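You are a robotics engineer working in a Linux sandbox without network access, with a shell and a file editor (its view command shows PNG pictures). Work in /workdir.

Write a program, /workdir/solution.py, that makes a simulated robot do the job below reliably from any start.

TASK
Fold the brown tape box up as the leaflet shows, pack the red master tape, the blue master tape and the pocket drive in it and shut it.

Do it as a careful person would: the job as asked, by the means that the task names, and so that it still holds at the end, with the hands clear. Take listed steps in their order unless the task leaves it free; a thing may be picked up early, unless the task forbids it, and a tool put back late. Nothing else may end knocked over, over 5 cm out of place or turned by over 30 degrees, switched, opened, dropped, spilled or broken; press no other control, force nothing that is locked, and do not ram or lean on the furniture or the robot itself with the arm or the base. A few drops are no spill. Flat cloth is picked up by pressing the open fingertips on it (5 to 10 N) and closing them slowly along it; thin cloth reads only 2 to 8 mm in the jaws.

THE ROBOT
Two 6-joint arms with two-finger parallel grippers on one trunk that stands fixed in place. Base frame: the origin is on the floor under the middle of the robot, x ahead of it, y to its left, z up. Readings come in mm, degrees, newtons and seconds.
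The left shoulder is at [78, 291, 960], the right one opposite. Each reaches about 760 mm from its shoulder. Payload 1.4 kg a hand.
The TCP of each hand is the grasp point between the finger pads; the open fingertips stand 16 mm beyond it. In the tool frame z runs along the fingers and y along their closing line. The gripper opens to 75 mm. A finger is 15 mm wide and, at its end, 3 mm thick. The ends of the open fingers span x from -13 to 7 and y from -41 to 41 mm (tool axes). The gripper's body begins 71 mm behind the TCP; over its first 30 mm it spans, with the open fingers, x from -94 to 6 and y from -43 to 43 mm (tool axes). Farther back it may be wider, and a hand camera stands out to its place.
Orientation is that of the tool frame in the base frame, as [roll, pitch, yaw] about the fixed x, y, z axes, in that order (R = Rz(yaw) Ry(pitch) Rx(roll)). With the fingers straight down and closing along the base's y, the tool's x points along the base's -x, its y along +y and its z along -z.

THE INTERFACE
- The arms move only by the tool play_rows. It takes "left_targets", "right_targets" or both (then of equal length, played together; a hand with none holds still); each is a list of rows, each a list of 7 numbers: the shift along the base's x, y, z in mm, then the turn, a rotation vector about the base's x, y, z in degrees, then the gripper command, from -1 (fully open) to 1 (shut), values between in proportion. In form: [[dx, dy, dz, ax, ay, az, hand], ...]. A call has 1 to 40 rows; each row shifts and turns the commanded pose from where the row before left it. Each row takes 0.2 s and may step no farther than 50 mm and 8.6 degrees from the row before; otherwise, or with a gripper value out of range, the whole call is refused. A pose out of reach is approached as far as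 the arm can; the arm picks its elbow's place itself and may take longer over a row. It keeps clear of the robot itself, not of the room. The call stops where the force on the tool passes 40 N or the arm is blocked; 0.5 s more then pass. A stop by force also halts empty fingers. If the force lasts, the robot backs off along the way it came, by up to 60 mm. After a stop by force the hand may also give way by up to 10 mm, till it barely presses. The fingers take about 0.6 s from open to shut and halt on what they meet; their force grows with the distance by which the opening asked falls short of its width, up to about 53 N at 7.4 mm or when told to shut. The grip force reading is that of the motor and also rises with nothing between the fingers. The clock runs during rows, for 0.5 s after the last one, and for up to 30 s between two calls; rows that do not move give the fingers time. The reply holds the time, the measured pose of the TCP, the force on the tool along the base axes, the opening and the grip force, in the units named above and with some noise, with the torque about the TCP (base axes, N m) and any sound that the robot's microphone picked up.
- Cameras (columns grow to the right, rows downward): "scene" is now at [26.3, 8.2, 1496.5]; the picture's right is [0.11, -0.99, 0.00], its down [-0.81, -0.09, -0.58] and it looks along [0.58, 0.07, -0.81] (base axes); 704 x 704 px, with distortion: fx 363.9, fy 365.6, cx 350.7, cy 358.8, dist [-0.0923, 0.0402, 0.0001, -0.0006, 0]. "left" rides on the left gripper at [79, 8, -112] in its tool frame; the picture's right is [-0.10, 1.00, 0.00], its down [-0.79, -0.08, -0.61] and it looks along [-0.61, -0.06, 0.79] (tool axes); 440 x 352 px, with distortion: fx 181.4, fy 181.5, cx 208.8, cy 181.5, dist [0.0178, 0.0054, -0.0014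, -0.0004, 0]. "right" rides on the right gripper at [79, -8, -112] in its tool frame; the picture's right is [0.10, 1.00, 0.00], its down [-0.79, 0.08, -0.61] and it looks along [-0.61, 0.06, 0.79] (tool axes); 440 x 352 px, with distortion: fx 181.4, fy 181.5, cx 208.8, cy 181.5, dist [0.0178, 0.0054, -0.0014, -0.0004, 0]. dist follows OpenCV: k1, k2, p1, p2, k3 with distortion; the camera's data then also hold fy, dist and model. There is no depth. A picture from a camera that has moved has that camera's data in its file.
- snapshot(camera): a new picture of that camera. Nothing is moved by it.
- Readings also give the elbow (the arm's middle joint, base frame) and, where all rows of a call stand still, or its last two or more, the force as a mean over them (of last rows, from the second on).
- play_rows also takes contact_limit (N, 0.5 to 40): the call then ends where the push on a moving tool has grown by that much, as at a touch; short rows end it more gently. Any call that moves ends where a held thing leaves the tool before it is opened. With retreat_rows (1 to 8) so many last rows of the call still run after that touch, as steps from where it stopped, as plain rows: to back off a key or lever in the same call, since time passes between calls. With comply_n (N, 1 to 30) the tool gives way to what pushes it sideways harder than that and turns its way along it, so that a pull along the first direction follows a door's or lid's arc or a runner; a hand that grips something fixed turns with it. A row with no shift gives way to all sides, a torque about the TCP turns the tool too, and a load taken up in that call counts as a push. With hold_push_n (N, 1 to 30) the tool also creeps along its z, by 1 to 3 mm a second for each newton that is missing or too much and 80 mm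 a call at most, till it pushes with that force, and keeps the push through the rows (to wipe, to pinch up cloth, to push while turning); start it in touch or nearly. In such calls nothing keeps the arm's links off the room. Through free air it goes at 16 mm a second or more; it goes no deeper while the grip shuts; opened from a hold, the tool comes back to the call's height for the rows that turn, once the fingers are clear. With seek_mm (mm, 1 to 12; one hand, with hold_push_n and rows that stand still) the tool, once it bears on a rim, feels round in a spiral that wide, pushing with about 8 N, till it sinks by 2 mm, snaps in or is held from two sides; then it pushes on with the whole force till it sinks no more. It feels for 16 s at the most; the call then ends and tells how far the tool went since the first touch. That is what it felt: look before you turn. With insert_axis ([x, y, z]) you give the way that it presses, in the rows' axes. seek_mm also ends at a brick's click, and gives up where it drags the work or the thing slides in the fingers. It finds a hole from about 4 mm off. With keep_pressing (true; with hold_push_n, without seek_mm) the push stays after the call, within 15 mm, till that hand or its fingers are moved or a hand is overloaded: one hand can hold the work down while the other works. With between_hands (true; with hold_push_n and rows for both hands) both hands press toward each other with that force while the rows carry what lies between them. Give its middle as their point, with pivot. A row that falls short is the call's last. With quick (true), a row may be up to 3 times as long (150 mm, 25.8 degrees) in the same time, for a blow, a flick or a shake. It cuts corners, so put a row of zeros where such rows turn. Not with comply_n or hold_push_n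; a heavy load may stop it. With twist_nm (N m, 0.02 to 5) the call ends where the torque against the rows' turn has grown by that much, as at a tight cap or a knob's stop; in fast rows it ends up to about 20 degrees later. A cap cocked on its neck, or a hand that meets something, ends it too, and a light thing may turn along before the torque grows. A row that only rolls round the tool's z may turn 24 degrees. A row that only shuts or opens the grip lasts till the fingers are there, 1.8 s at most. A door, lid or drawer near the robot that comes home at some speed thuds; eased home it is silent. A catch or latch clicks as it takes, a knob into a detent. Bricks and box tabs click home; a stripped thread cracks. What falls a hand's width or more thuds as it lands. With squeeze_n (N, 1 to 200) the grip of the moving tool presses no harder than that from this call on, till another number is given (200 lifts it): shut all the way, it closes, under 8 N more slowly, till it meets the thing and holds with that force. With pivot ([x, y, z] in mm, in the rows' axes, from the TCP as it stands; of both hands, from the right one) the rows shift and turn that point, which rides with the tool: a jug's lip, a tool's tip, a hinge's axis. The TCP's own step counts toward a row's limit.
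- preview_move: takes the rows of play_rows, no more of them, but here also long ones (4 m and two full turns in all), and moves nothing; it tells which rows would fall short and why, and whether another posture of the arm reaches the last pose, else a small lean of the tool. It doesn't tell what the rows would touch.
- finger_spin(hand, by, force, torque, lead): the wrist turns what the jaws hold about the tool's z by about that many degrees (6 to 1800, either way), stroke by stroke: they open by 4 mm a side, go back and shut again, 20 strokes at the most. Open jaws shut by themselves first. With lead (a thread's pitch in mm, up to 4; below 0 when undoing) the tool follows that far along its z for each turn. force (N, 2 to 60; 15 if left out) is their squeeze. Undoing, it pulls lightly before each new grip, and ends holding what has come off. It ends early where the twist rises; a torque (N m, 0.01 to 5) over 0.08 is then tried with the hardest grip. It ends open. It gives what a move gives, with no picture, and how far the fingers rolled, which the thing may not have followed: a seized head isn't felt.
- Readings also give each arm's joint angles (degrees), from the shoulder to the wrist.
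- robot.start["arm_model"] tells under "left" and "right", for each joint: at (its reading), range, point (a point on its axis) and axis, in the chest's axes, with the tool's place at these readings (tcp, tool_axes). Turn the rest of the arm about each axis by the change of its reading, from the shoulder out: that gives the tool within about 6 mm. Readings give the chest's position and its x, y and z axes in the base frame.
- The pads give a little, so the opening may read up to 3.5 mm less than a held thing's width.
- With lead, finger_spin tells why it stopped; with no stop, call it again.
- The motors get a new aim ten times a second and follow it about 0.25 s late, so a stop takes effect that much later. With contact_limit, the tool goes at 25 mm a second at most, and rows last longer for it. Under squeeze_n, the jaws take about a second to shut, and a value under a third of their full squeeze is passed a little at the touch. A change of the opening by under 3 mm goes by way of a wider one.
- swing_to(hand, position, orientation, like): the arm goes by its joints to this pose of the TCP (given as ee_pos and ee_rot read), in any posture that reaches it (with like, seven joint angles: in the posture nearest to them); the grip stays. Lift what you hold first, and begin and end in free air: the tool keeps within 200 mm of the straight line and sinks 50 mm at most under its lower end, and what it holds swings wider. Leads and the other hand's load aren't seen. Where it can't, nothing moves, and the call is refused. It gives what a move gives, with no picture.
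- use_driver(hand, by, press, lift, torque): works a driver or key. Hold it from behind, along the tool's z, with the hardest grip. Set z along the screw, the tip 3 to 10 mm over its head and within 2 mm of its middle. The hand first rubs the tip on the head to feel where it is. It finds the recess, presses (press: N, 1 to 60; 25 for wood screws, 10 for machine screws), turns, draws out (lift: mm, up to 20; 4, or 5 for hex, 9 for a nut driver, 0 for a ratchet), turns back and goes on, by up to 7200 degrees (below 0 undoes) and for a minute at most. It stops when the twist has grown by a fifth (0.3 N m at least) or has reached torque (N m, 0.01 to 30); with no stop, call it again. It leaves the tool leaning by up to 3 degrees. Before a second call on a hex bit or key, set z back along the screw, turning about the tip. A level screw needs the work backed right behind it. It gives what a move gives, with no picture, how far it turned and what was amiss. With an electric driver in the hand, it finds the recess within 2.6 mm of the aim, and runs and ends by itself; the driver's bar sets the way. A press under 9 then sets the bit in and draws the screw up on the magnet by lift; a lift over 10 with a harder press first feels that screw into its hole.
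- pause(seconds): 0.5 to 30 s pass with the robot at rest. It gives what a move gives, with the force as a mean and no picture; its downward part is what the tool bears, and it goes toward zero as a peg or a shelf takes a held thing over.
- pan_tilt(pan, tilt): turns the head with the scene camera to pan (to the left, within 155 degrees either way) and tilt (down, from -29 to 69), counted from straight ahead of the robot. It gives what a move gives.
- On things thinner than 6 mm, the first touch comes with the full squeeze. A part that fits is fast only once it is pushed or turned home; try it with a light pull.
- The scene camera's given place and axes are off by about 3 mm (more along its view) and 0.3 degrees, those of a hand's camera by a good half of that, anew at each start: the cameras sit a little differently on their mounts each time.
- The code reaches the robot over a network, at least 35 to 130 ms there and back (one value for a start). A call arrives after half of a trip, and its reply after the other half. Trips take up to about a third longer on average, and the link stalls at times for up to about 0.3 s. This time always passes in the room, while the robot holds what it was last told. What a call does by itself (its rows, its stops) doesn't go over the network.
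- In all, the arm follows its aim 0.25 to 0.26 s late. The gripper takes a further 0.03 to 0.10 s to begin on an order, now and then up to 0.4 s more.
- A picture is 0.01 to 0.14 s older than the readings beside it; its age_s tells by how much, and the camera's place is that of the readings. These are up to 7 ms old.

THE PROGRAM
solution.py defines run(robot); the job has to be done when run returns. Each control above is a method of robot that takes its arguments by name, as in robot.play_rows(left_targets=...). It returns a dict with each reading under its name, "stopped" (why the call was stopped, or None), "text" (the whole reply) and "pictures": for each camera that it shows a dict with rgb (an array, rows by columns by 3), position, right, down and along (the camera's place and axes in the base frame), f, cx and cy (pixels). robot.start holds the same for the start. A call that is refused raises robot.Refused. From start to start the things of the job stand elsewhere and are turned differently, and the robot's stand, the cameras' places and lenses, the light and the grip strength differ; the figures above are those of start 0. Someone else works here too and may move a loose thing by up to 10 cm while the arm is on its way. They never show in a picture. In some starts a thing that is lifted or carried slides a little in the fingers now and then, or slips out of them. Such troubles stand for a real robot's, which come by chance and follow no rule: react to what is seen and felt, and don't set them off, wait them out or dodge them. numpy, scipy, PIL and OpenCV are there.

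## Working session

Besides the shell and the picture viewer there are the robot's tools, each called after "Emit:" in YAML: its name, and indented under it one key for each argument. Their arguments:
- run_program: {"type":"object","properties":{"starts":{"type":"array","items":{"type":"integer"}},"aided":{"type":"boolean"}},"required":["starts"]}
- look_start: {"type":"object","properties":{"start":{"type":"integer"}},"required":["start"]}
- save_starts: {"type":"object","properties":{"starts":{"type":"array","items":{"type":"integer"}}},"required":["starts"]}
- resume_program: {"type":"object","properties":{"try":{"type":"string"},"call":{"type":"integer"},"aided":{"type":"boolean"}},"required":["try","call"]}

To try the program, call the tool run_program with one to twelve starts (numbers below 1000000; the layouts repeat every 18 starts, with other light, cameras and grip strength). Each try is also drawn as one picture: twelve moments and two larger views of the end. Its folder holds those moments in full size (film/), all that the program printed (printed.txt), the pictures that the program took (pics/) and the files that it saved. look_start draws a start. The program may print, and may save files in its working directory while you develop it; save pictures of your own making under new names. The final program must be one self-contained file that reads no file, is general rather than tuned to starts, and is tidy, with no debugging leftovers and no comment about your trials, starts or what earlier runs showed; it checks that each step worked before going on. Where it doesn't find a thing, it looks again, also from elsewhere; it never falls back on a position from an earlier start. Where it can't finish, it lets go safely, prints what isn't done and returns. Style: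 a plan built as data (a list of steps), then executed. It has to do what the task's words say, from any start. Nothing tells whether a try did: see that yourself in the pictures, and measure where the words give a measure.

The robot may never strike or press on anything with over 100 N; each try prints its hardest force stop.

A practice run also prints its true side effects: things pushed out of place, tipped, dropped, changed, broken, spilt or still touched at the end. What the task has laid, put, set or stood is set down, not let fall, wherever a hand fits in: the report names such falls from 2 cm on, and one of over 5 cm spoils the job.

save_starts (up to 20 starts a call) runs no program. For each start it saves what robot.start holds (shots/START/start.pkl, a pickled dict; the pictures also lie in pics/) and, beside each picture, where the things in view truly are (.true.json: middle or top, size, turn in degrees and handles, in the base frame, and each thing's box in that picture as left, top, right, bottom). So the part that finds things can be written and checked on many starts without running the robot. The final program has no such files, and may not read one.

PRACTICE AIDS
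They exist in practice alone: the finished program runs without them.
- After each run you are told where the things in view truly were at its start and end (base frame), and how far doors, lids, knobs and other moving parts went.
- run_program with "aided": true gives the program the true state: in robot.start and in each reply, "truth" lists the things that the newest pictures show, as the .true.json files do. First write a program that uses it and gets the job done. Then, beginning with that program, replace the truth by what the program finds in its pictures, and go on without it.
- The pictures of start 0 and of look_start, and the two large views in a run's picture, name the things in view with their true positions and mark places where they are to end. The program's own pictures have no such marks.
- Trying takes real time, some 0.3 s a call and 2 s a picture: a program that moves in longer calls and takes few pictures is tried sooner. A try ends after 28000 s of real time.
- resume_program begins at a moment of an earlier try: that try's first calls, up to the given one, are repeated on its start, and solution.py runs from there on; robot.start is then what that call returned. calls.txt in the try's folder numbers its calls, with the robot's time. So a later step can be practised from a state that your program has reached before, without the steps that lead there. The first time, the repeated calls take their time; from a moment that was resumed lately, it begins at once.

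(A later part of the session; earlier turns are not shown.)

```bash
cd /workdir; cp /tmp/solution_065.py solution.py; cat src/p1*.py src/p2*.py
```

```text
"""Folds a roll-end card box from its flat blank, packs two tapes and a drive in it and shuts it.

The box, its creases and the errors of the soft arms are tracked by fitting a model of the blank to the pictures.
PLAN, at the end, lists the steps; each one looks whether it has worked and is tried again if not.
"""
import contextlib
import copy
import itertools
import re

import numpy as np
import cv2
from scipy.ndimage import map_coordinates
from scipy.spatial import ConvexHull
from scipy.spatial.transform import Rotation

X, Y, Z = np.eye(3)
HANDS = ("left", "right")


def vec(*values):
    return np.array(values, float)


def unit(v):
    v = np.asarray(v, float)
    return v / (np.linalg.norm(v) + 1e-12)


def turn(rotvec):
    """Rotation matrix of a rotation vector in degrees."""
    return cv2.Rodrigues(np.radians(np.asarray(rotvec, float)))[0]


def turn_of(matrix):
    """Rotation vector, in degrees, of a rotation matrix."""
    return Rotation.from_matrix(matrix).as_rotvec(degrees=True)


def rx(a):
    return turn(X * a)


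def ry(a):
    return turn(Y * a)


def rz(a):
    return turn(Z * a)


def sind(a):
    return np.sin(np.radians(a))


def cosd(a):
    return np.cos(np.radians(a))


def atan2d(y, x):
    return np.degrees(np.arctan2(y, x))


def wrap(a, period=360.0):
    return (a + period / 2) % period - period / 2


DOWN = np.diag([-1.0, 1.0, -1.0])


# ---------------------------------------------------------------- arm kinematics

SHOULDER_OUT, UPPER_ARM, FOREARM, ELBOW_BEND, WRIST = 20.0, 264.0, 252.2, 13.76, 74.0
TCP_FROM_WRIST = vec(44.0, 0, 166.3)
JOINT_LOW = vec(-100, -60, 24, -84.5, 6, -114.5)
JOINT_HIGH = vec(100, 112, 168, 84.5, 174, 114.5)


def side_of(hand):
    return 1.0 if hand == "left" else -1.0


def shoulder(hand):
    return vec(60, 300 * side_of(hand), 960)


def forward(hand, q):
    """TCP, tool axes, and a point and the axis of each joint."""
    s = side_of(hand)
    plane = rz(-s * q[0])
    p2 = shoulder(hand) + plane @ X * SHOULDER_OUT
    along = lambda a: plane @ vec(sind(a), 0, cosd(a))
    p3 = p2 + UPPER_ARM * along(q[1])
    p4 = p3 + FOREARM * along(q[1] + q[2] - ELBOW_BEND)
    pitch = q[1] + q[2] + q[3]
    p5 = p4 + WRIST * along(pitch)
    wrist = plane @ ry(pitch)
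    R = wrist @ rx(s * (90 - q[4])) @ rz(-s * q[5])
    axes = [-s * Z, plane @ Y, plane @ Y, plane @ Y, -s * wrist @ X, -s * R @ Z]
    return p5 + R @ TCP_FROM_WRIST, R, np.array([shoulder(hand), p2, p3, p4, p5, p5]), np.array(axes)


def inverse(hand, p, R):
    """Joint angles for a pose, and by how much (mm or degrees) the pose is beyond the limits."""
    s = side_of(hand)
    w = p - R @ TCP_FROM_WRIST - shoulder(hand)
    azimuth = atan2d(w[1], w[0])
    local = rz(-azimuth) @ R
    pitch = atan2d(local[0, 2], local[2, 2]) % 360
    lean = -np.degrees(np.arcsin(np.clip(local[1, 2], -1, 1)))
    roll = atan2d(local[1, 0], local[1, 1])
    r = np.hypot(w[0], w[1]) - SHOULDER_OUT - WRIST * sind(pitch)
    h = w[2] - WRIST * cosd(pitch)
    d = np.hypot(r, h)
    bend = np.degrees(np.arccos(np.clip((d * d - UPPER_ARM ** 2 - FOREARM ** 2) / (2 * UPPER_ARM * FOREARM), -1, 1)))
    q2 = atan2d(r, h) - atan2d(FOREARM * sind(bend), UPPER_ARM + FOREARM * cosd(bend))
    q3 = bend + ELBOW_BEND
    q = vec(-s * azimuth, q2, q3, wrap(pitch - q2 - q3), 90 - s * lean, -s * roll)
    excess = max(np.max(JOINT_LOW - q), np.max(q - JOINT_HIGH)) + max(0.0, d - UPPER_ARM - FOREARM)
    return q, excess


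def nearest_joints(hand, p, R, point):
    """Joint angles that put a point of the tool at p; its orientation gives way at the limits."""
    q, excess = inverse(hand, p - R @ point, R)
    if excess <= 0:
        return q
    q = np.clip(q, JOINT_LOW, JOINT_HIGH)
    for _ in range(25):
        tcp, now, at, axes = forward(hand, q)
        here = tcp + now @ point
        error = np.r_[p - here, 0.25 * turn_of(R @ now.T)]
        J = np.vstack([np.radians(np.cross(axes, here - at)).T, 0.25 * axes.T])
        free = np.ones(6, bool)
        for _ in range(3):
            step = np.linalg.solve((J * free).T @ (J * free) + 0.02 * np.eye(6), (J * free).T @ error)
            free &= ~(((q <= JOINT_LOW) & (step < 0)) | ((q >= JOINT_HIGH) & (step > 0)))
        step *= free * min(1.0, 10 / (np.abs(step).max() + 1e-9))
        q = np.clip(q + step, JOINT_LOW, JOINT_HIGH)
        if np.abs(step).max() < 0.02:
            break
    return q


def weight_torques(hand, q):
    """Torque of the arm's own weight, in N m, about its three pitch joints."""
    tcp, R, at, axes = forward(hand, q)
    centres = np.array([(at[1] + at[2]) / 2, (at[2] + at[3]) / 2, at[4], tcp + R @ vec(-40, 0, -100)])
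    weights = 9.81e-3 * vec(1.2, 0.9, 0.7, 0.9)
    outward = np.cross(axes[1], Z)
    return vec(*[weights[j:] @ ((centres[j:] - at[j + 1]) @ outward) for j in range(3)])


def bent(hand, q, errors):
    """True joint angles for read ones; errors holds six offsets and three compliances."""
    sag = np.zeros(6)
    sag[1:4] = errors[6:9] * weight_torques(hand, q)
    return q + errors[:6] + sag


def true_pose(hand, q, errors):
    tcp, R, _, _ = forward(hand, bent(hand, q, errors))
    return tcp + errors[9:12], R


def joints_for(hand, p, R, point, errors):
    """Read joint angles at which a point of the tool is truly at p."""
    q = np.clip(inverse(hand, p - R @ point, R)[0], JOINT_LOW, JOINT_HIGH)
    for _ in range(2):
        tcp, axes, _, _ = forward(hand, q)
        true_tcp, true_axes = true_pose(hand, q, errors)
        shift = true_tcp + true_axes @ point - tcp - axes @ point
        q = nearest_joints(hand, p - shift, axes @ true_axes.T @ R, point)
    return q


class Frame:
    """An origin and axes in the base frame."""

    def __init__(self, origin, axes):
        self.origin, self.axes = np.asarray(origin, float), axes

    def at(self, x, y, z=0.0):
        return self.origin + self.axes @ vec(x, y, z)

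    def local(self, points):
        return (points - self.origin) @ self.axes

    def world(self, points):
        return points @ self.axes.T + self.origin

    def seen_from(self, other):
        return Frame(other.local(self.origin), other.axes.T @ self.axes)

    def nudged(self, change):
        """Shifted and turned along its own axes."""
        return Frame(self.at(*change[:3]), self.axes @ turn(change[3:6]))

    def child(self, x, y, yaw):
        return Frame(self.at(x, y), self.axes @ rz(yaw))


# ---------------------------------------------------------------- moving the arms

TABLE = 750.0
OPEN = 75.0
TIP = vec(0, 0, 16)
COMPLIANCE = vec(0.72, 0.72, 0.72, 5.7, 5.7, 5.7)       # degrees per N m
STICTION = vec(0.22, 0.33, 0.33, 0.22, 0.28, 0.3)       # degrees that a joint trails its order
FARTHEST = 96.0                                         # mm that an order may lie beyond the hand
NEAREST = 239.0                                         # the least x to which a low hand is ordered
PARKED = {"left": vec(190, 440, 990), "right": vec(190, -440, 990)}


class Trouble(Exception):
    """A step did not go as planned."""


class Stopped(Trouble):
    """A move ended early; the hands have let go and backed off."""


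def fingertip(side, opening):
    """The inner edge of one fingertip in the tool frame; side is the sign of its y."""
    return vec(0, side * opening / 2, 16)


class Goal:
    """Where a point of the tool is to be, the opening ordered, and the forces to exert.

    The joints are soft, so a force is exerted by ordering them beyond the pose by what it bends them.
    loads lists pairs of a point of the tool and a force along the base axes.
    """

    def __init__(self, place, axes, opening, point=TIP, loads=(), pace=25.0, rows=1):
        self.place, self.axes, self.opening, self.point = np.asarray(place, float), axes, opening, point
        self.force = sum((np.asarray(f, float) for _, f in loads), np.zeros(3))
        self.torque = sum((np.cross(axes @ (at - point), f) for at, f in loads), np.zeros(3))
        self.pace, self.rows, self.under_card = pace, rows, False

    def but(self, **changes):
        other = copy.copy(self)
        other.__dict__.update(changes)
        return other

    def about(self, point):
        """The same goal, told for another point of the tool."""
        shift = self.axes @ (point - self.point)
        return self.but(place=self.place + shift, point=point, torque=self.torque - np.cross(shift, self.force))

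    def eased(self, rows=3):
        return self.but(force=np.zeros(3), torque=np.zeros(3), rows=rows)

    def toward(self, other, share):
        mixed = {name: getattr(self, name) + share * (getattr(other, name) - getattr(self, name))
                 for name in ("place", "opening", "point", "force", "torque")}
        return other.but(axes=turn(share * turn_of(other.axes @ self.axes.T)) @ self.axes, **mixed)


def bending(hand, q, goal):
    """By how much a goal's loads bend the joints at the angles q."""
    tcp, R, at, axes = forward(hand, q)
    bend = COMPLIANCE * (np.cross(axes, tcp + R @ goal.point - at) @ goal.force + axes @ goal.torque) / 1000
    return bend * min(1.0, FARTHEST / (np.linalg.norm(forward(hand, q + bend)[0] - tcp) + 1e-9))


def fits_rows(hand, start, end, count):
    """Whether the way between two sets of joint angles may be gone in so many rows."""
    poses = [forward(hand, q)[:2] for q in np.linspace(start, end, count + 1)]
    return all(np.linalg.norm(b - a) < 48 and np.linalg.norm(turn_of(B @ A.T)) < 8.3 for (a, A), (b, B) in zip(poses, poses[1:]))


class Rig:
    """Moves the hands to true poses, given the errors of the arms' readings."""

    def __init__(self, robot):
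        self.robot = robot
        self.reading, self.carrying, self.clicks, self.adrift = robot.start, None, 0, set()
        self.head_turns = itertools.cycle([vec(*robot.start["head pan, tilt"]) + way for way in ((-14, -4), (12, 3), (0, 0))])
        self.errors = {hand: np.zeros(12) for hand in HANDS}
        self.ordered, self.wanted, self.drift, self.offset, self.goal = {}, {}, {}, {}, {}
        for hand in HANDS:
            self.restart(hand, min(OPEN, self.width(hand)))

    def restart(self, hand, opening):
        """Takes the measured pose for the ordered one."""
        self.ordered[hand] = self.wanted[hand] = self.joints(hand)
        self.drift[hand], self.offset[hand] = np.zeros((2, 6))
        self.goal[hand] = Goal(self.where(hand), self.pose(hand)[1], opening)

    def joints(self, hand):
        return np.array(self.reading[hand + "_joint angles"])[[0, 1, 3, 4, 5, 6]]

    def width(self, hand):
        return self.reading[hand + "_grip_width"]

    def laden(self, hand):
        return bool(self.carrying) and hand == "right"

    def grips_card(self, hand):
        return not self.laden(hand) and self.width(hand) > self.goal[hand].opening + 1.5

    def force(self, hand):
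        return np.array(self.reading[hand + "_contact_force"])

    def pose(self, hand):
        return true_pose(hand, self.joints(hand), self.errors[hand])

    def where(self, hand, point=TIP):
        tcp, axes = self.pose(hand)
        return tcp + axes @ point

    def joints_at(self, hand, goal):
        return joints_for(hand, goal.place, goal.axes, goal.point, self.errors[hand])

    def reaches(self, hand, goal, elbow=0.0):
        """Whether the arm can take a goal's pose with room left in its joints, and more of it in the elbow."""
        q = self.joints_at(hand, goal)
        return bool(np.all(q > JOINT_LOW + 1) and np.all(q < JOINT_HIGH - 1) and q[2] > JOINT_LOW[2] + elbow)

    def exerts(self, hand, goal):
        """Whether the arm can also be ordered as far beyond a goal as its loads ask, clear of the robot's body."""
        q = self.joints_at(hand, goal)
        order = q + bending(hand, q, goal)
        return (self.reaches(hand, goal, 10) and bool(np.all(order > JOINT_LOW - 2) and np.all(order < JOINT_HIGH + 2))
                and forward(hand, order)[0][0] > NEAREST)

    def order_for(self, hand, goal):
        """The joint angles to order for a goal, allowing for its loads and for friction."""
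        q = self.joints_at(hand, goal)
        self.drift[hand] = np.clip(self.drift[hand] + (q - self.wanted[hand]) / 0.6, -1, 1)
        self.wanted[hand] = q
        order = q + bending(hand, q, goal) + STICTION * self.drift[hand] + self.offset[hand]
        return np.clip(order, JOINT_LOW - 0.3, JOINT_HIGH + 0.3)

    def line(self, hand, goals):
        """Goals, one a row, along straight lines through the given ones."""
        steps, last = [], self.goal[hand]
        for goal in goals:
            if np.abs(goal.point - last.point)[[0, 2]].max() > 0.1:
                last = last.about(goal.point)
            turned = np.linalg.norm(turn_of(goal.axes @ last.axes.T))
            moved = np.linalg.norm(goal.place - last.place)
            count = int(np.ceil(max(goal.rows, moved / goal.pace, turned / min(7.0, goal.pace / 2.5)) - 1e-6))
            steps += [last.toward(goal, i / count) for i in range(1, count + 1)]
            last = goal
        return steps

    def swing(self, hand, goal, height):
        """Goals that rise to a height over the table, turn the wrist the way that it can, and sink to a goal."""
        start = self.goal[hand].eased(1).about(goal.point)
        ends = [g.but(place=vec(*g.place[:2], max(g.place[2], TABLE + height)), pace=40.0) for g in (start, goal)]
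        first, last = (self.joints_at(hand, g) for g in ends)
        count = int(np.ceil(max(1, np.linalg.norm(ends[1].place - ends[0].place) / 40, np.abs(last - first)[3:].max() / 7)))
        across = [ends[0].toward(ends[1], i / count).but(
            axes=true_pose(hand, first + (last - first) * i / count, self.errors[hand])[1], pace=45.0, rows=1)
            for i in range(1, count + 1)]
        return ends[:1] * int(ends[0].place[2] > start.place[2] + 1) + across + [goal]

    def orders_for(self, steps):
        """For each row that takes the hands through their steps together: its step, and each hand's joint angles and opening."""
        rows = []
        for i in range(max(map(len, steps.values()))):
            before = dict(self.ordered)
            for hand in steps:
                self.goal[hand] = steps[hand][min(i, len(steps[hand]) - 1)]
                self.ordered[hand] = self.order_for(hand, self.goal[hand])
            parts = next(count for count in itertools.count(1) if all(fits_rows(hand, before[hand], self.ordered[hand], count) for hand in steps))
            rows += [(i, {hand: (before[hand] + (self.ordered[hand] - before[hand]) * part / parts, self.goal[hand].opening)
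                          for hand in steps}) for part in range(1, parts + 1)]
        return rows

    def play(self, steps, squeeze):
        """Plays steps; after an early end it gives the reason and the steps that are left."""
        poses = {hand: forward(hand, self.ordered[hand])[:2] for hand in steps}
        rows = self.orders_for(steps)
        for first in range(0, len(rows), 40):
            chunk, options = rows[first:first + 40], {} if squeeze is None else {"squeeze_n": squeeze}
            for _, orders in chunk:
                for hand, (q, opening) in orders.items():
                    (a, A), (b, B) = poses[hand], forward(hand, q)[:2]
                    grip, poses[hand] = np.clip(1 - 2 * opening / OPEN, -1, 1), (b, B)
                    options.setdefault(hand + "_targets", []).append(np.r_[b - a, turn_of(B @ A.T), grip].tolist())
            self.reading = self.robot.play_rows(**options)
            self.clicks += str(self.reading.get("heard")).count("click")
            why = self.reading["stopped"] or next((text for key, text in self.reading.items() if "reach" in key and text), None)
            if why:
                self.adrift.update(HANDS)
                number = re.search(r"row (\d+)", str(why))
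                step, orders = chunk[min(int(number[1]), len(chunk)) - 1 if number else 0]
                self.ordered.update({hand: self.joints(hand) for hand in HANDS} if self.reading["stopped"] else
                                    {hand: q for hand, (q, _) in orders.items()})
                return str(why), {hand: steps.get(hand, [])[step:] or [self.goal[hand]] for hand in HANDS}
        return None, None

    def move(self, squeeze=None, **ways):
        """Takes the hands through their lists of goals, together.

        A hand that presses on something is meant to be blocked. Card that leaves the jaws is no reason to stop;
        if it keeps doing so, it is barely touched, and the jaws give it room.
        """
        steps = {hand: self.line(hand, goals) for hand, goals in ways.items()}
        for again in range(6):
            why, steps = self.play(steps, squeeze)
            if not why:
                return
            pressing = any(np.linalg.norm(left[0].force) > 6.5 for left in steps.values())
            say('  (%s)' % why[30:60].strip())  # DEV
            if "blocked" in why and pressing:
                if max(map(len, steps.values())) == 1:
                    return
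            elif self.carrying or "left the tool" not in why:
                break
            elif again:
                hand = "left" if "left hand" in why else "right"
                steps[hand] = [goal.but(opening=goal.opening + 3.5 * (goal.opening > 6)) for goal in steps[hand]]
        self.back_off()
        raise Stopped("a move was stopped: " + why)

    def let_go(self, hand):
        """Opens the jaws about the lower fingertip and draws the hand back; a finger that lies under card is drawn straight out."""
        axes, width, under = self.pose(hand)[1], self.width(hand), self.goal[hand].under_card
        lower, opening = -np.sign(axes[2, 1]), OPEN if width > 11 else 26
        here = Goal(self.where(hand, fingertip(lower, width)), axes, 0 if self.laden(hand) else width, fingertip(lower, width))
        loose = here if self.laden(hand) or under else here.but(opening=opening, point=fingertip(lower, opening))
        way = -axes[:, 2] if under else Z if width > 11 else unit(Z - 2 * axes[:, 2])
        back = loose.but(place=here.place + 66 * way, pace=14.0)
        self.goal[hand] = here
        self.play({hand: self.line(hand, [loose.but(rows=5), back, back.but(rows=2)])}, 200)

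    def back_off(self):
        """Takes the hands off the box and orders their poses anew."""
        for hand in HANDS:
            if self.where(hand)[2] < TABLE + 62 or self.grips_card(hand):
                self.let_go(hand)
        for hand in HANDS:
            tcp, axes, _, _ = forward(hand, np.clip(self.joints(hand), JOINT_LOW + 3, JOINT_HIGH - 3))
            self.anchor(hand, inverse(hand, vec(max(tcp[0], NEAREST + 6), tcp[1], tcp[2] + 8), axes)[0])
            ordered = self.ordered[hand]
            self.restart(hand, self.goal[hand].opening)
            self.ordered[hand] = ordered
        if self.width("right") < 30:
            self.carrying = None

    def anchor(self, hand, q):
        """Orders joint angles outright: rows only shift the order, and an early end leaves that uncertain."""
        tcp, axes, _, _ = forward(hand, q)
        try:
            self.reading = self.robot.swing_to(hand=hand, position=tcp.tolist(), like=np.insert(q, 2, 0).tolist(),
                                               orientation=Rotation.from_matrix(axes).as_euler("xyz", degrees=True).tolist())
        except self.robot.Refused:
            say('  anchor refused', hand)  # DEV
            return
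        self.ordered[hand] = q
        self.adrift.discard(hand)

    def go(self, hand, *goals, squeeze=None):
        self.move(squeeze, **{hand: goals})

    def aim(self, hand, *goals, squeeze=None):
        """Goes through goals in free air, then adds to the coming orders what the joints trail by."""
        self.go(hand, *goals, squeeze=squeeze)
        say('  aim', hand[0], (self.goal[hand].place - self.where(hand, self.goal[hand].point)).round()) if AIMS else 0  # DEV
        self.offset[hand] = np.clip(self.offset[hand] + self.wanted[hand] - self.joints(hand), -1.2, 1.2)

    def travel(self, height=90.0, **goals):
        self.offset.update({hand: np.zeros(6) for hand in goals})
        self.move(200, **{hand: self.swing(hand, goal, height) for hand, goal in goals.items()})
        for hand in goals:
            if hand in self.adrift and not self.laden(hand):
                self.anchor(hand, np.clip(self.ordered[hand], JOINT_LOW + 1, JOINT_HIGH - 1))

    def wait(self, seconds):
        self.reading = self.robot.pause(seconds=seconds)

    def turn_head(self):
        pan, tilt = next(self.head_turns)
        self.reading = self.robot.pan_tilt(pan=float(pan), tilt=float(min(tilt, 69)))

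    def park(self, *hands):
        self.travel(130.0, **{hand: Goal(PARKED[hand], DOWN, 0 if self.laden(hand) else OPEN) for hand in hands})
```

```bash
cd /workdir; cat src/p3*.py src/p4*.py
```

```text
# ---------------------------------------------------------------- the box

CARD = 3.0


def mirrored(half):
    return half + [(-x, y) for x, y in half[::-1]]


def box_panels():
    """For each panel of the flat blank: its parent, a point and the axis of its crease, and its outline.

    The box's x runs across it, away from the robot; its y runs from the front wall to the lid.
    """
    panels = {}

    def add(name, parent, pivot, axis, outline):
        panels[name] = (parent, vec(*pivot, 0), vec(*axis, 0), np.array([(x, y, 0.0) for x, y in outline]))

    add("base", None, (0, 0), (1, 0), mirrored([(91.5, -97), (91.5, 96)]))
    add("front wall", "base", (0, -97), (-1, 0), mirrored([(93, -148), (93, -97)]))
    add("wall top", "front wall", (0, -148), (-1, 0), mirrored([(90, -154.5), (90, -148)]))
    add("inner wall", "wall top", (0, -154.5), (-1, 0),
        mirrored([(32, -204.5), (33, -207.5), (67, -207.5), (68, -204.5), (87, -204.5), (89.5, -154.5)]))
    add("back wall", "base", (0, 96), (1, 0), mirrored([(92, 96), (92, 147)]))
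    add("lid", "back wall", (0, 147), (1, 0), mirrored([(87.5, 147), (87.5, 331)]))
    add("flap", "lid", (0, 331), (1, 0), mirrored([(82, 331), (71, 371)]))
    for s, name in ((1, "far"), (-1, "near")):
        def sided(outline):
            return [(s * x, y) for x, y in outline][::s]
        add(name + " side", "base", (s * 91.5, 0), (0, -s), sided([(91.5, -93.5), (143, -93.5), (143, 93), (91.5, 93)]))
        add(name + " front ear", name + " side", (0, -93.5), (-1, 0),
            sided([(94.5, -154), (131.5, -154), (141.5, -134), (141.5, -93.5), (94.5, -93.5)]))
        add(name + " back ear", name + " side", (0, 93), (1, 0),
            sided([(94.5, 93), (141.1, 93), (141.1, 131.5), (131.3, 151), (94.5, 151)]))
        add(name + " wing", "lid", (s * 86.5, 0), (0, -s),
            sided([(86.5, 151), (104, 160), (119, 178), (130, 199), (130, 306), (86.5, 323)]))
    return panels


PANELS = box_panels()
CREASES = [name for name in PANELS if name != "base"]


def placed_panels(angles):
    """The frame of each panel's middle plane in the box's frame, for the angles of the creases."""
    frames = {"base": Frame(Z * CARD / 2, np.eye(3))}
    for name, angle in zip(CREASES, angles):
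        parent, pivot, axis, _ = PANELS[name]
        bend, above = turn(axis * angle), frames[parent]
        frames[name] = Frame(above.origin + above.axes @ (pivot - bend @ pivot), above.axes @ bend)
    return frames


def rim_points(name, step=6.0):
    """Points along a panel's outline, its direction at each, and whether they lie on the panel's crease."""
    parent, pivot, axis, outline = PANELS[name]
    points, directions = [], []
    for a, b in zip(outline, np.roll(outline, -1, 0)):
        length = np.linalg.norm(b - a)
        count = int(length / step)
        points += [a + (b - a) * (i + 0.5) / count for i in range(count)]
        directions += [(b - a) / length] * count
    return np.array(points), np.array(directions), np.linalg.norm(np.cross(points - pivot, axis), axis=1) < 0.1 * bool(parent)


def slab(name):
    """The planes that bound a panel, without its tabs."""
    corners = np.maximum(PANELS[name][3], vec(-999, -204.5, 0))
    return np.unique(ConvexHull(np.vstack([corners + Z * CARD / 2, corners - Z * CARD / 2])).equations.round(6), axis=0)


RIMS = {name: rim_points(name) for name in PANELS}
SLABS = {name: slab(name) for name in PANELS}


def first_met(frames, eye, points):
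    """The index of the first panel that the ray from an eye through each point meets; one past the last for none."""
    depths = np.full((len(frames) + 1, len(points)), 1e6)
    for depth, (name, frame) in zip(depths, frames.items()):
        planes = SLABS[name]
        rate = (points - eye) @ frame.axes @ planes[:, :3].T + 1e-9
        crossing = -(planes[:, :3] @ frame.local(eye) + planes[:, 3]) / rate
        enter, leave = np.where(rate < 0, crossing, 0).max(1), np.where(rate > 0, crossing, np.inf).min(1)
        depth[:] = np.where(enter < leave, enter, np.inf)
    return depths.argmin(0)


def on_table(pose):
    return Frame(vec(*pose[:2], TABLE), rz(pose[2]))


# ---------------------------------------------------------------- seeing

def gripper_parts(opening, laden):
    """Corners, in the tool frame, of convex pieces that cover a gripper and what it holds."""
    parts = [[(x, y, z) for x in (-94, 8) for y in (-49, 49) for z in (-69, -108)],
             [(x, y, z) for x in (-78, -10) for y in (-34, 34) for z in (-100, -160)]]
    if laden:
        parts.append([(x, y, z) for x in (-58, 58) for y in (-32, 32) for z in (4, 25)])
    for s in (1, -1):
        levels = ((-6, 3, 4, 17), (-27, 4, 10, -10), (-78, 7, 26, -75))
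        parts.append([(x, s * (opening / 2 + y), z) for low, high, thick, z in levels for x in (low, high) for y in (-1, thick)])
    return [np.array(part, float) for part in parts]


CUBE = np.array([(x, y, z) for x in (-1, 1) for y in (-1, 1) for z in (-1, 1)], float)


class View:
    """A picture, with the arms' readings at its time."""

    def __init__(self, camera, picture, rig):
        self.camera, self.picture = camera, picture
        self.rgb = picture["rgb"].astype(np.float32)
        self.joints = {hand: rig.joints(hand) for hand in HANDS}
        self.openings = {hand: rig.width(hand) for hand in HANDS}
        self.laden = {hand: rig.laden(hand) for hand in HANDS}
        u, _, vt = np.linalg.svd(np.stack([picture[name] for name in ("right", "down", "along")], 1))
        self.given = Frame(picture["position"], u @ vt)
        self.brown = cv2.GaussianBlur(self.rgb[..., 0] - 0.55 * self.rgb[..., 2], (0, 0), 0.7)
        self.green = cv2.GaussianBlur(0.6 * self.rgb[..., 1], (0, 0), 0.7)
        self.light = cv2.GaussianBlur(self.rgb[..., 0], (0, 0), 2.0) + 25

    def pixels(self, points):
        """Where points, given in the camera's frame, show."""
        p = self.picture
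        depth = np.maximum(points[..., 2], 8.0)
        x, y = points[..., 0] / depth, points[..., 1] / depth
        k1, k2, p1, p2, _ = p["dist"]
        r = np.minimum(x * x + y * y, 2.5)
        scale = 1 + k1 * r + k2 * r * r
        return np.stack([p["f"] * (x * scale + 2 * p1 * x * y + p2 * (r + 2 * x * x)) + p["cx"],
                         p["fy"] * (y * scale + p1 * (r + 2 * y * y) + 2 * p2 * x * y) + p["cy"]], -1)

    def blank_mask(self):
        return np.zeros(self.rgb.shape[:2], np.uint8)

    def paint(self, mask, points):
        """Fills the convex hull of points, given in the camera's frame."""
        points = points[points[:, 2] > 8]
        if len(points) > 2:
            hull = cv2.convexHull(np.round(np.clip(self.pixels(points), -4000, 4000) * 4).astype(np.int32))
            cv2.fillConvexPoly(mask, hull, 1, shift=2)


def sample(image, pixels, order=1, outside=0.0):
    return map_coordinates(image, [pixels[..., 1], pixels[..., 0]], order=order, cval=outside)


class Outline:
    """Points on the box's edges in a view, for a camera pose in the box's frame and the creases' angles.

    Edges show where card ends, and where a standing panel borders on a level one, which is lit better.
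    Their normals point away from the brighter side.
    """

    def __init__(self, view, camera, angles, hidden):
        self.view, self.hidden, frames, found = view, hidden, placed_panels(angles), []
        facing = [np.sign(frame.local(camera.origin)[2]) for frame in frames.values()]
        lit = np.array([side * frame.axes[2, 2] for side, frame in zip(facing, frames.values())] + [0.0])
        for index, (name, frame) in enumerate(frames.items()):
            points, directions, on_crease = RIMS[name]
            across = np.cross(directions, points - frame.local(camera.origin)) * -facing[index]
            across /= np.linalg.norm(across, axis=1)[:, None]
            outward = np.sign(across[:, 2])
            outer_face = np.where(outward * frame.axes[2, 2] < -0.7, -outward, outward)
            for inner, face in [(0, outer_face), (1, np.full(len(points), facing[index]))][:1 + int(lit[index] < 0.5)]:
                shift = np.outer(face, Z) + np.cross(Z, directions) * (on_crease & (face > 0))[:, None]
                found.append(np.column_stack([np.tile((index, inner), (len(points), 1)), points + shift * CARD / 2, directions, across]))
        found = np.vstack(found)
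        self.panel, self.inner, self.points, self.directions = found[:, 0].astype(int), found[:, 1] > 0, found[:, 2:5], found[:, 5:8]
        places, across = self.in_box(angles, self.points), self.in_box(angles, found[:, 8:], 0)
        self.at, depth = view.pixels(camera.local(places)), camera.local(places)[:, 2]
        along, beside = (view.pixels(camera.local(places + step)) - self.at for step in (self.in_box(angles, self.directions, 0), across))
        scale = np.linalg.norm(along, axis=1) + 1e-9
        self.normals = along[:, ::-1] * vec(1, -1) / scale[:, None]
        pixels_per_mm = (beside * self.normals).sum(1) + 1e-9
        self.normals *= (np.sign(pixels_per_mm) * (1 - 2 * self.inner))[:, None]
        self.weights = np.minimum(1.0, 1.5 * scale)
        keep = (depth > 40) & (scale > 0.1)
        for reach in (-3.0, 3.0):
            keep &= sample(hidden, self.at + reach * self.normals, 0, 1) == 0
        for reach in (3.0, 5.0, -2.0):
            met = first_met(frames, camera.origin, (places + across * (reach / np.abs(pixels_per_mm))[:, None])[keep])
            if reach > 0:
                keep[keep] = np.where(self.inner[keep], lit[met] > 0.9, met == len(frames))
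            else:
                keep[keep] = ~self.inner[keep] | (met == self.panel[keep])
        for name in ("panel", "inner", "points", "directions", "at", "normals", "weights"):
            setattr(self, name, getattr(self, name)[keep])
        # Points of several panels that fall on one edge count once.
        apart = self.at - self.at[:, None]
        across, along = (np.abs((apart * way[:, None]).sum(2)) for way in (self.normals, self.normals[:, ::-1] * vec(1, -1)))
        self.weights /= ((across < 1.5) & (along < 3 * scale[keep, None])).sum(1)

    def in_box(self, angles, vectors, are_points=1):
        frames = list(placed_panels(angles).values())
        axes, origins = np.array([f.axes for f in frames]), np.array([f.origin for f in frames])
        return np.einsum("nij,nj->ni", axes[self.panel], vectors) + are_points * origins[self.panel]

    def pixels(self, camera, angles):
        return self.view.pixels(camera.local(self.in_box(angles, self.points)))

    def profiles(self, reach):
        """How sharp an edge there is, from 0 to 1, at each half pixel along each point's normal."""
        offsets = np.arange(-reach - 1, reach + 1.1, 0.5)
        pixels = self.at[:, None] + self.normals[:, None] * offsets[:, None]
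        level = np.where(self.inner[:, None], sample(self.view.green, pixels), sample(self.view.brown, pixels))
        clear = sample(self.hidden, pixels, 0, 1) == 0
        drop = (level[:, :-4] - level[:, 4:]) * clear[:, :-4] * clear[:, 4:]
        return offsets[2:-2], drop, np.tanh(np.maximum(drop, 0) / (0.16 * sample(self.view.light, pixels[:, 2:-2], outside=25)))

    def edges(self, reach):
        """For each point, how far along its normal the nearest edge lies, and how much that counts."""
        offsets, drop, sharp = self.profiles(reach + 1)
        peak = np.clip((np.maximum(drop, 0) * np.exp(-0.5 * (offsets / reach) ** 2)).argmax(1), 1, len(offsets) - 2)
        before, best, after = (drop[np.arange(len(peak)), peak + k] for k in (-1, 0, 1))
        between = np.clip(0.5 * (before - after) / np.minimum(before - 2 * best + after, -1e-6), -1, 1)
        return offsets[peak] + 0.5 * between, self.weights * sharp[np.arange(len(peak)), peak] ** 2

    def crosswise(self, angles):
        """For each point, how much its edge runs across the box rather than along it."""
        return np.clip(2 - 2 * self.in_box(angles, self.directions, 0)[:, 1] ** 2, 0, 1)

    def support(self, reach=1.5):
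        """For each point, how well the picture shows an edge there."""
        return self.profiles(reach)[2].max(1) if len(self.at) else np.zeros(0)


ITEMS = {"pocket drive": (96.0, 50.0), "red tape": (80.0, 58.0), "blue tape": (80.0, 58.0)}
THICK = 16.0
MAT_DEPTH = 320.0

POSE, ANGLES = slice(0, 3), slice(3, 17)
ARM = {"left": slice(17, 29), "right": slice(29, 41)}
MOUNT = {"left": slice(41, 47), "right": slice(47, 53), "scene": slice(53, 59)}
STATES, UNKNOWNS = 59, 21
ARM_SPREAD = vec(1.0, 1.0, 1.2, 2.5, 2.0, 2.0, 0.08, 0.15, 0.4, 14, 10, 8)


class Eyes:
    """A Kalman filter over the box's pose, its creases, and the errors of the arms and cameras."""

    def __init__(self, rig):
        self.rig, self.state, spread = rig, np.zeros(STATES), np.full(STATES, 0.02)
        for hand in HANDS:
            self.state[ARM[hand]][6:9] = 0.03, 0.25, 0.5
            spread[ARM[hand]] = ARM_SPREAD
            spread[MOUNT[hand]] = 1.3, 1.3, 1.8, 0.17, 0.17, 0.17
            rig.errors[hand] = self.state[ARM[hand]]
        spread[MOUNT["scene"]] = 2.5, 2.5, 3.5, 0.25, 0.25, 0.25
        self.covariance = np.diag(spread ** 2)
        self.pinned, self.random = set(), np.random.default_rng(0)

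    @property
    def pose(self):
        return self.state[POSE].copy()

    @property
    def box(self):
        return on_table(self.pose)

    def angle(self, crease):
        return self.state[ANGLES][CREASES.index(crease)]

    def expect(self, index, value, spread):
        self.state[index] = value
        self.covariance[index, :] = self.covariance[:, index] = 0
        self.covariance[index, index] = spread ** 2

    def folded(self, crease, angle, spread=3.0):
        self.expect(ANGLES.start + CREASES.index(crease), angle, spread)

    def pin(self, crease, angle):
        """The crease is locked at an angle for good."""
        self.folded(crease, angle, 0.3)
        self.pinned.add(crease)

    def moved(self, pose=None, spread=4.0):
        """The box was touched, or put at a pose."""
        if pose is not None:
            self.state[POSE] = pose
        self.covariance[POSE, POSE] += np.diag(vec(spread, spread, spread / 3) ** 2)

    def doubt(self, amount, camera):
        """Lets the box's pose and its folded creases drift by some share of their range, and a camera's arm a little."""
        self.moved(spread=12 * amount)
        loose = [abs(self.angle(crease)) > 2 and crease not in self.pinned for crease in CREASES]
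        self.covariance[ANGLES, ANGLES] += np.diag(vec(*loose) * (7 * amount) ** 2)
        if camera in HANDS:
            self.covariance[ARM[camera], ARM[camera]] += np.diag((0.04 * ARM_SPREAD) ** 2)

    def take(self, camera):
        self.rig.wait(0.5)
        return View(camera, self.rig.robot.snapshot(camera=camera)["pictures"][camera], self.rig)

    def camera(self, view, state=None):
        """Where a view's camera truly is."""
        state = self.state if state is None else state
< truncated lines 303-331 >
...rn Outline(view, self.camera(view).seen_from(self.box), self.state[ANGLES] if angles is None else angles,
                       self.hidden(view))

    def trust_head(self):
        """Takes the head's camera as the reference from now on."""
        for index in range(MOUNT["scene"].start, MOUNT["scene"].stop):
            self.expect(index, self.state[index], 0.01)

    def fit(self, view, guesses=({},), poses=(), least=0.45):
        """Fits the box's silhouette to a view, for each guess at the angles of creases; says whether the box was found.

        It is sought near its last pose and near the given ones; least is the share of its edges that has to show.
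        """
        hidden, trials, before = self.hidden(view), [], (self.state.copy(), self.covariance.copy())
        for pose in [(), *poses]:
            for guess in guesses:
                for index, (value, spread) in enumerate(zip(pose, (8.0, 8.0, 3.0))):
                    self.expect(index, value, spread)
                for crease, angle in guess.items():
                    self.folded(crease, angle, 4.0 if crease == "front wall" else 8.5)
                trials.append(self.trial(view, hidden, least))
                self.state[:], self.covariance = before[0], before[1].copy()
        _, state, covariance = max(trials, key=lambda trial: trial[0])
        if state is None:
            return False
        self.state[:], self.covariance = state, covariance
        return True

    def trial(self, view, hidden, least):
        """The score of the best silhouette near the expected one, and the filter's state and covariance with it."""
        failure = -np.inf, None, None
        seen = lambda state: self.camera(view, state).seen_from(on_table(state[POSE]))
        camera, angles = seen(self.state), self.state[ANGLES].copy()
        # The unknowns: a nudge of the camera, changes of the angles, and how far blur shifts all edges.
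        link = np.zeros((UNKNOWNS, STATES))
        for i, step in enumerate(0.01 * np.eye(STATES)):
            other = seen(self.state + step).seen_from(camera)
            link[:6, i] = np.r_[other.origin, turn_of(other.axes)] / 0.01
        link[6:-1, ANGLES] = np.eye(len(CREASES))
        jitter = vec(0.6, 0.6, 0.6, 0.25, 0.25, 0.25) * (0.25 if view.camera == "scene" else 1.0)
        prior = link @ self.covariance @ link.T + np.diag(np.r_[jitter, np.zeros(len(CREASES)), 0.4] ** 2)
        firmness, change = np.linalg.inv(prior), np.zeros(UNKNOWNS)
        for reach in (None, 6.0, 4.0, 2.5, 2.0):
            outline = Outline(view, camera.nudged(change), angles + change[6:-1], hidden)
            if len(outline.at) < 25:
                return failure
            shift = lambda c: ((outline.pixels(camera.nudged(c), angles + c[6:-1]) - outline.at) * outline.normals).sum(1) + c[-1]
            slopes = np.stack([(shift(change + 0.05 * e) - change[-1]) / 0.05 for e in np.eye(UNKNOWNS)], 1)
            if reach is None:
                change = self.search(outline, slopes, prior)
                continue
            edge, trust = outline.edges(reach)
            step = np.zeros(UNKNOWNS)
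            for _ in range(6):
                weights = 0.6 * trust / (1 + ((edge - change[-1] - slopes @ step) / (0.35 * reach)) ** 2) ** 2
                information = slopes.T @ (slopes * weights[:, None]) + firmness
                step = np.linalg.solve(information, slopes.T @ (weights * (edge - change[-1])) - firmness @ change)
            change = change + step
        outline = Outline(view, camera.nudged(change), angles + change[6:-1], hidden)
        support, surprise = outline.support(), change @ firmness @ change
        crosswise = outline.crosswise(angles + change[6:-1])
        shares = [(share @ support + 2) / (share.sum() + 2) for share in outline.weights * np.array([crosswise, 1 - crosswise])]
        self.last = shares, surprise, len(support)  # DEV
        if min(shares) < least or np.mean(shares) < least + 0.1 or surprise > 80:
            return failure
        gain = self.covariance @ link.T @ firmness
        return (outline.weights @ (support - 0.45) - 0.2 * surprise, self.state + gain @ change,
                self.covariance - gain @ (prior - np.linalg.inv(information)) @ gain.T)

    def search(self, outline, slopes, prior):
        """The change, among those that the prior allows, that lays the most points on edges."""
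        reach = float(np.clip(np.ceil(3 * np.sqrt(np.einsum("ij,jk,ik->i", slopes, prior, slopes)).max()), 4, 45))
        offsets, _, sharp = outline.profiles(reach)
        root, middle, spread = np.linalg.cholesky(prior), np.zeros(UNKNOWNS), 1.3 * np.eye(UNKNOWNS)
        for blur in np.geomspace(reach / 6, 0.8, 7):
            soft = cv2.GaussianBlur(cv2.dilate(sharp, np.ones((1, 2 * int(blur) + 1))), (0, 1), 2 * blur) * outline.weights[:, None]
            trials = middle + self.random.normal(size=(1200, UNKNOWNS)) @ spread.T
            index = np.clip(np.round((trials @ (slopes @ root).T - offsets[0]) * 2), 0, len(offsets) - 1).astype(int)
            scores = soft[np.arange(len(soft)), index].sum(1) - 0.3 * (trials ** 2).sum(1)
            best = trials[np.argsort(-scores)[:60]]
            middle, spread = best.mean(0), np.linalg.cholesky(1.3 * np.cov(best.T) + 1e-4 * np.eye(UNKNOWNS))
        return root @ middle

    def overhead(self, view, image, frame, count, pitch, height):
        """An image of a view, redrawn as from above at a height, count cells to each side of a frame's origin."""
        line = pitch * np.arange(-count, count + 1, dtype=np.float32)
        plane = frame.seen_from(self.camera(view))
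        origin, axes = plane.at(0, 0, height).astype(np.float32), plane.axes.astype(np.float32)
        pixels = view.pixels(origin + line[:, None, None] * axes[:, 0] + line[:, None] * axes[:, 1]).astype(np.float32)
        return cv2.remap(image, pixels, None, cv2.INTER_LINEAR)

    def match(self, view, names, centre, reach, pitch, yaws):
        """For each named item, the scores and the poses of its best matches near a centre.

        Colour counts only in the head's view, since labels glare in the hands' views; there the word on the drive helps.
        """
        clipped = 4 * np.maximum(view.rgb - 235, 0) * (view.camera == "scene")
        image = np.dstack([np.log(view.rgb + clipped + 20), 1 - self.hidden(view)]).astype(np.float32)
        cells, margin = int(reach / pitch), int(64 / pitch)
        line, best = pitch * np.arange(-cells - margin, cells + margin + 1), {name: [] for name in names}
        size = lambda length: 2 * int(length / pitch / 2) + 1
        step = max(1, int(round((2.5 if view.camera == "scene" else 1.5) / pitch)))

        def at(plane, x, y):
            i, j = (margin + int(round(d / pitch)) for d in (x, y))
            return plane[i:i + 2 * cells + 1, j:j + 2 * cells + 1]
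        for yaw in yaws:
            frame = on_table((*centre, yaw))
            eye = frame.local(self.camera(view).origin)
            foot, top = (self.overhead(view, image, frame, cells + margin, pitch, height) for height in (0, THICK))
            edges = {}
            for axis in (0, 1):
                sharp = []
                for plane in (foot, top):
                    smooth = cv2.blur(plane, (size(20), 1) if axis == 0 else (1, size(20)))
                    ahead, behind = np.roll(smooth, step, axis), np.roll(smooth, -step, axis)
                    change = cv2.transform(cv2.absdiff(ahead, behind), np.array([[1, 1, 1, 0]], np.float32))
                    sharp.append(np.where(ahead[..., 3] + behind[..., 3] > 1.9, change / (change + 0.25), 0.3))
                for sign in (1, -1):
                    faces_eye = np.expand_dims(sign * (eye[axis] - line) > 0, 1 - axis)
                    edges[axis, sign] = np.where(faces_eye, *sharp)
            patch = cv2.blur(top, (size(12), size(50)))
            label, body = at(patch, 0, 14), at(patch, 0, -14)
            lighter = (label[..., :3].sum(-1) > body[..., :3].sum(-1))[..., None]
            label, body = np.where(lighter, label, body), np.where(lighter, body, label)
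            tint, yellow = body[..., 0] - body[..., 1] - label[..., 0] + label[..., 1], body[..., 1] - body[..., 2]
            strip = cv2.blur(top[..., 1], (size(4), size(32)))
            lettering = np.minimum(at(strip, 0, 10), at(strip, 0, -10)) - at(strip, 0, 0)
            glare = at(cv2.blur((top[..., 1] > np.log(250)).astype(np.float32), (size(40), size(80))), 0, 0) > 0.15
            lettering = np.maximum(lettering, np.where(glare, 0.03, -0.01))
            colours = {"pocket drive": np.minimum(0.03 + 2 * lettering, label[..., 2] - np.log(72)),
                       "red tape": np.minimum(tint, body[..., 0] - body[..., 1] - 0.2 - np.maximum(yellow - 0.1, 0)),
                       "blue tape": np.minimum(0.1 - tint, body[..., 2] - body[..., 0] - 0.2)}
            strokes = np.abs(np.roll(top[..., 1], 1, 0) - np.roll(top[..., 1], -1, 0)) * (top[..., 3] > 0.95)
            strokes = strokes / (strokes + 0.1 * pitch)
            word, beside, beyond = (cv2.blur(strokes, (size(across), size(along))) for across, along in ((12, 50), (6, 50), (12, 8)))
            word = at(word, 0, 0) - (at(beside, 0, 12) + at(beside, 0, -12) + at(beyond, 38, 0) + at(beyond, -38, 0)) / 4
            x, y = (line[margin:-margin] + (frame.origin @ frame.axes)[axis] for axis in (0, 1))
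            unlikely = np.maximum(0.8 - np.minimum(label[..., 3], body[..., 3]), 0) + np.maximum(np.hypot(x[:, None], y) - 780, 0) / 300
            for name in names:
                sides = []
                for (axis, sign), edge in edges.items():
                    out, along = ITEMS[name][axis] / 2, ITEMS[name][1 - axis] / 2 - 12
                    spots = np.linspace(-along, along, 2 + 2 * axis)
                    sides.append(sum(at(edge, *(sign * out, spot)[::1 - 2 * axis]) - 0.5 * at(edge, *(sign * (out + 10), spot)[::1 - 2 * axis])
                                     for spot in spots) / len(spots))
                score = (sum(sides) / 4 + np.minimum.reduce(sides)) / 2 - unlikely
                if view.camera == "scene":
                    score += 2 * np.minimum(colours[name] - 0.15, 0)
                elif name == "pocket drive":
                    score += 0.7 * np.maximum(word - 0.1, 0)
                for _ in range(3):
                    cell = np.array(np.unravel_index(score.argmax(), score.shape))
                    best[name].append((float(score.max()), vec(*frame.at(*(pitch * (cell - cells)))[:2], yaw)))
                    score = cv2.circle(score, (int(cell[1]), int(cell[0])), int(40 / pitch), -9.0, -1)
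        return {name: sorted(found, key=lambda match: -match[0]) for name, found in best.items()}

    def refine(self, view, name, pose, reach=16.0):
        """The score and the pose of an item's best match near a pose; one that is turned much the same way is preferred."""
        matches = self.match(view, [name], pose[:2], reach, 1.5, np.arange(0, 180, 3.0))[name]
        _, best = max(matches, key=lambda match: match[0] + 0.1 * (abs(wrap(match[1][2] - pose[2], 180)) < 15))
        return self.match(view, [name], best[:2], 5.0, 1.0, best[2] + np.arange(-3, 3.1, 1.0))[name][0]

    def items(self, view, names, known, misled):
        """The scores and poses of the named items in a view of the desk, given where they were and where they proved not to be."""
        matches, found = self.match(view, names, vec(500, -170), 380, 2.5, np.arange(0, 180, 6.0)), {}
        near = lambda pose, places, reach: any(np.linalg.norm(pose[:2] - place[:2]) < reach for place in places)
        packed = [pose for name, pose in known.items() if name not in names and name != self.rig.carrying]
        for name in sorted(names, key=lambda name: "tape" not in name):
            def merit(match):
                score, pose = match
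                return (score + 0.1 * near(pose, [known[name]] if name in known else [], 20) - 0.2 * near(pose, misled[name], 20)
                        - near(pose, packed + [other for _, other in found.values()], 46))
            found[name] = self.refine(view, name, max(matches[name], key=merit)[1])
        return found

    def locate(self, view, guesses):
        """Searches the whole desk for the box, as it is now folded."""
        middle, cells, pitch, margin = vec(440, 130), 75, 4.0, 110
        image = self.overhead(view, np.dstack([view.brown, view.light, 1 - self.hidden(view)]), on_table((*middle, 0)),
                              cells + margin, pitch, CARD)
        brown, clear = cv2.GaussianBlur(image[..., 0], (0, 0), 1.0), cv2.erode(image[..., 2], np.ones((5, 5)))
        slope = np.stack(np.gradient(brown), -1) * (clear / (0.05 * image[..., 1] + 1e-3))[..., None]
        ways = [np.tanh(-slope @ vec(cosd(a), sind(a))).astype(np.float32) for a in range(0, 360, 15)]
        camera, matches = self.camera(view), []
        rows = columns = 2 * cells + 1
        for yaw in np.arange(-60, 61, 2.0):
            box = on_table((*middle, yaw))
            outline = Outline(view, camera.seen_from(box), self.state[ANGLES], view.blank_mask())
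            rays = box.world(outline.in_box(self.state[ANGLES], outline.points)[~outline.inner]) - camera.origin
            spots = camera.origin + rays * (TABLE + CARD - camera.origin[2]) / rays[:, 2:]
            planes = np.cross(camera.axes[:, :2] @ (outline.normals[~outline.inner, ::-1] * vec(-1, 1)).T, rays.T, axis=0).T
            score = np.zeros((rows, columns), np.float32)
            for (i, j), plane in zip(np.clip(np.round((spots - box.origin)[:, :2] / pitch).astype(int) + margin, 0, 2 * margin), planes):
                score += ways[int(round(atan2d(plane[1], plane[0]) / 15)) % 24][i:i + rows, j:j + columns]
            cell = np.array(np.unravel_index(score.argmax(), score.shape))
            matches.append((score.max() / len(spots), vec(*(middle + pitch * (cell - cells)), yaw)))
        matches.sort(key=lambda match: -match[0])
        poses = [self.pose]
        for score, pose in matches:
            if score > 0.85 * matches[0][0] and all(np.any(np.abs(pose - other) > (12, 12, 5)) for other in poses):
                poses.append(pose)
        return self.fit(view, guesses, poses[1:4])

    def desk_edge(self, view):
        """The x of the desk's near edge, from the two long edges of the mat that lies along it."""
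        middle, cells, pitch = 440.0, 160, 2.5
        image = self.overhead(view, np.dstack([np.log(view.rgb[..., 2] + 20), 1 - self.hidden(view)]),
                              on_table((middle, -150, 0)), cells, pitch, 0)
        rise = (np.tanh(2 * (image[4:, :, 0] - image[:-4, :, 0])) * (image[4:, :, 1] * image[:-4, :, 1] > 0.9)).sum(1)
        depth = int(MAT_DEPTH / pitch)
        both = rise[depth:] + 0.5 * cv2.dilate(rise, np.ones((7, 1))).ravel()[:-depth]
        return middle + pitch * (both.argmax() + 2 - cells)
```

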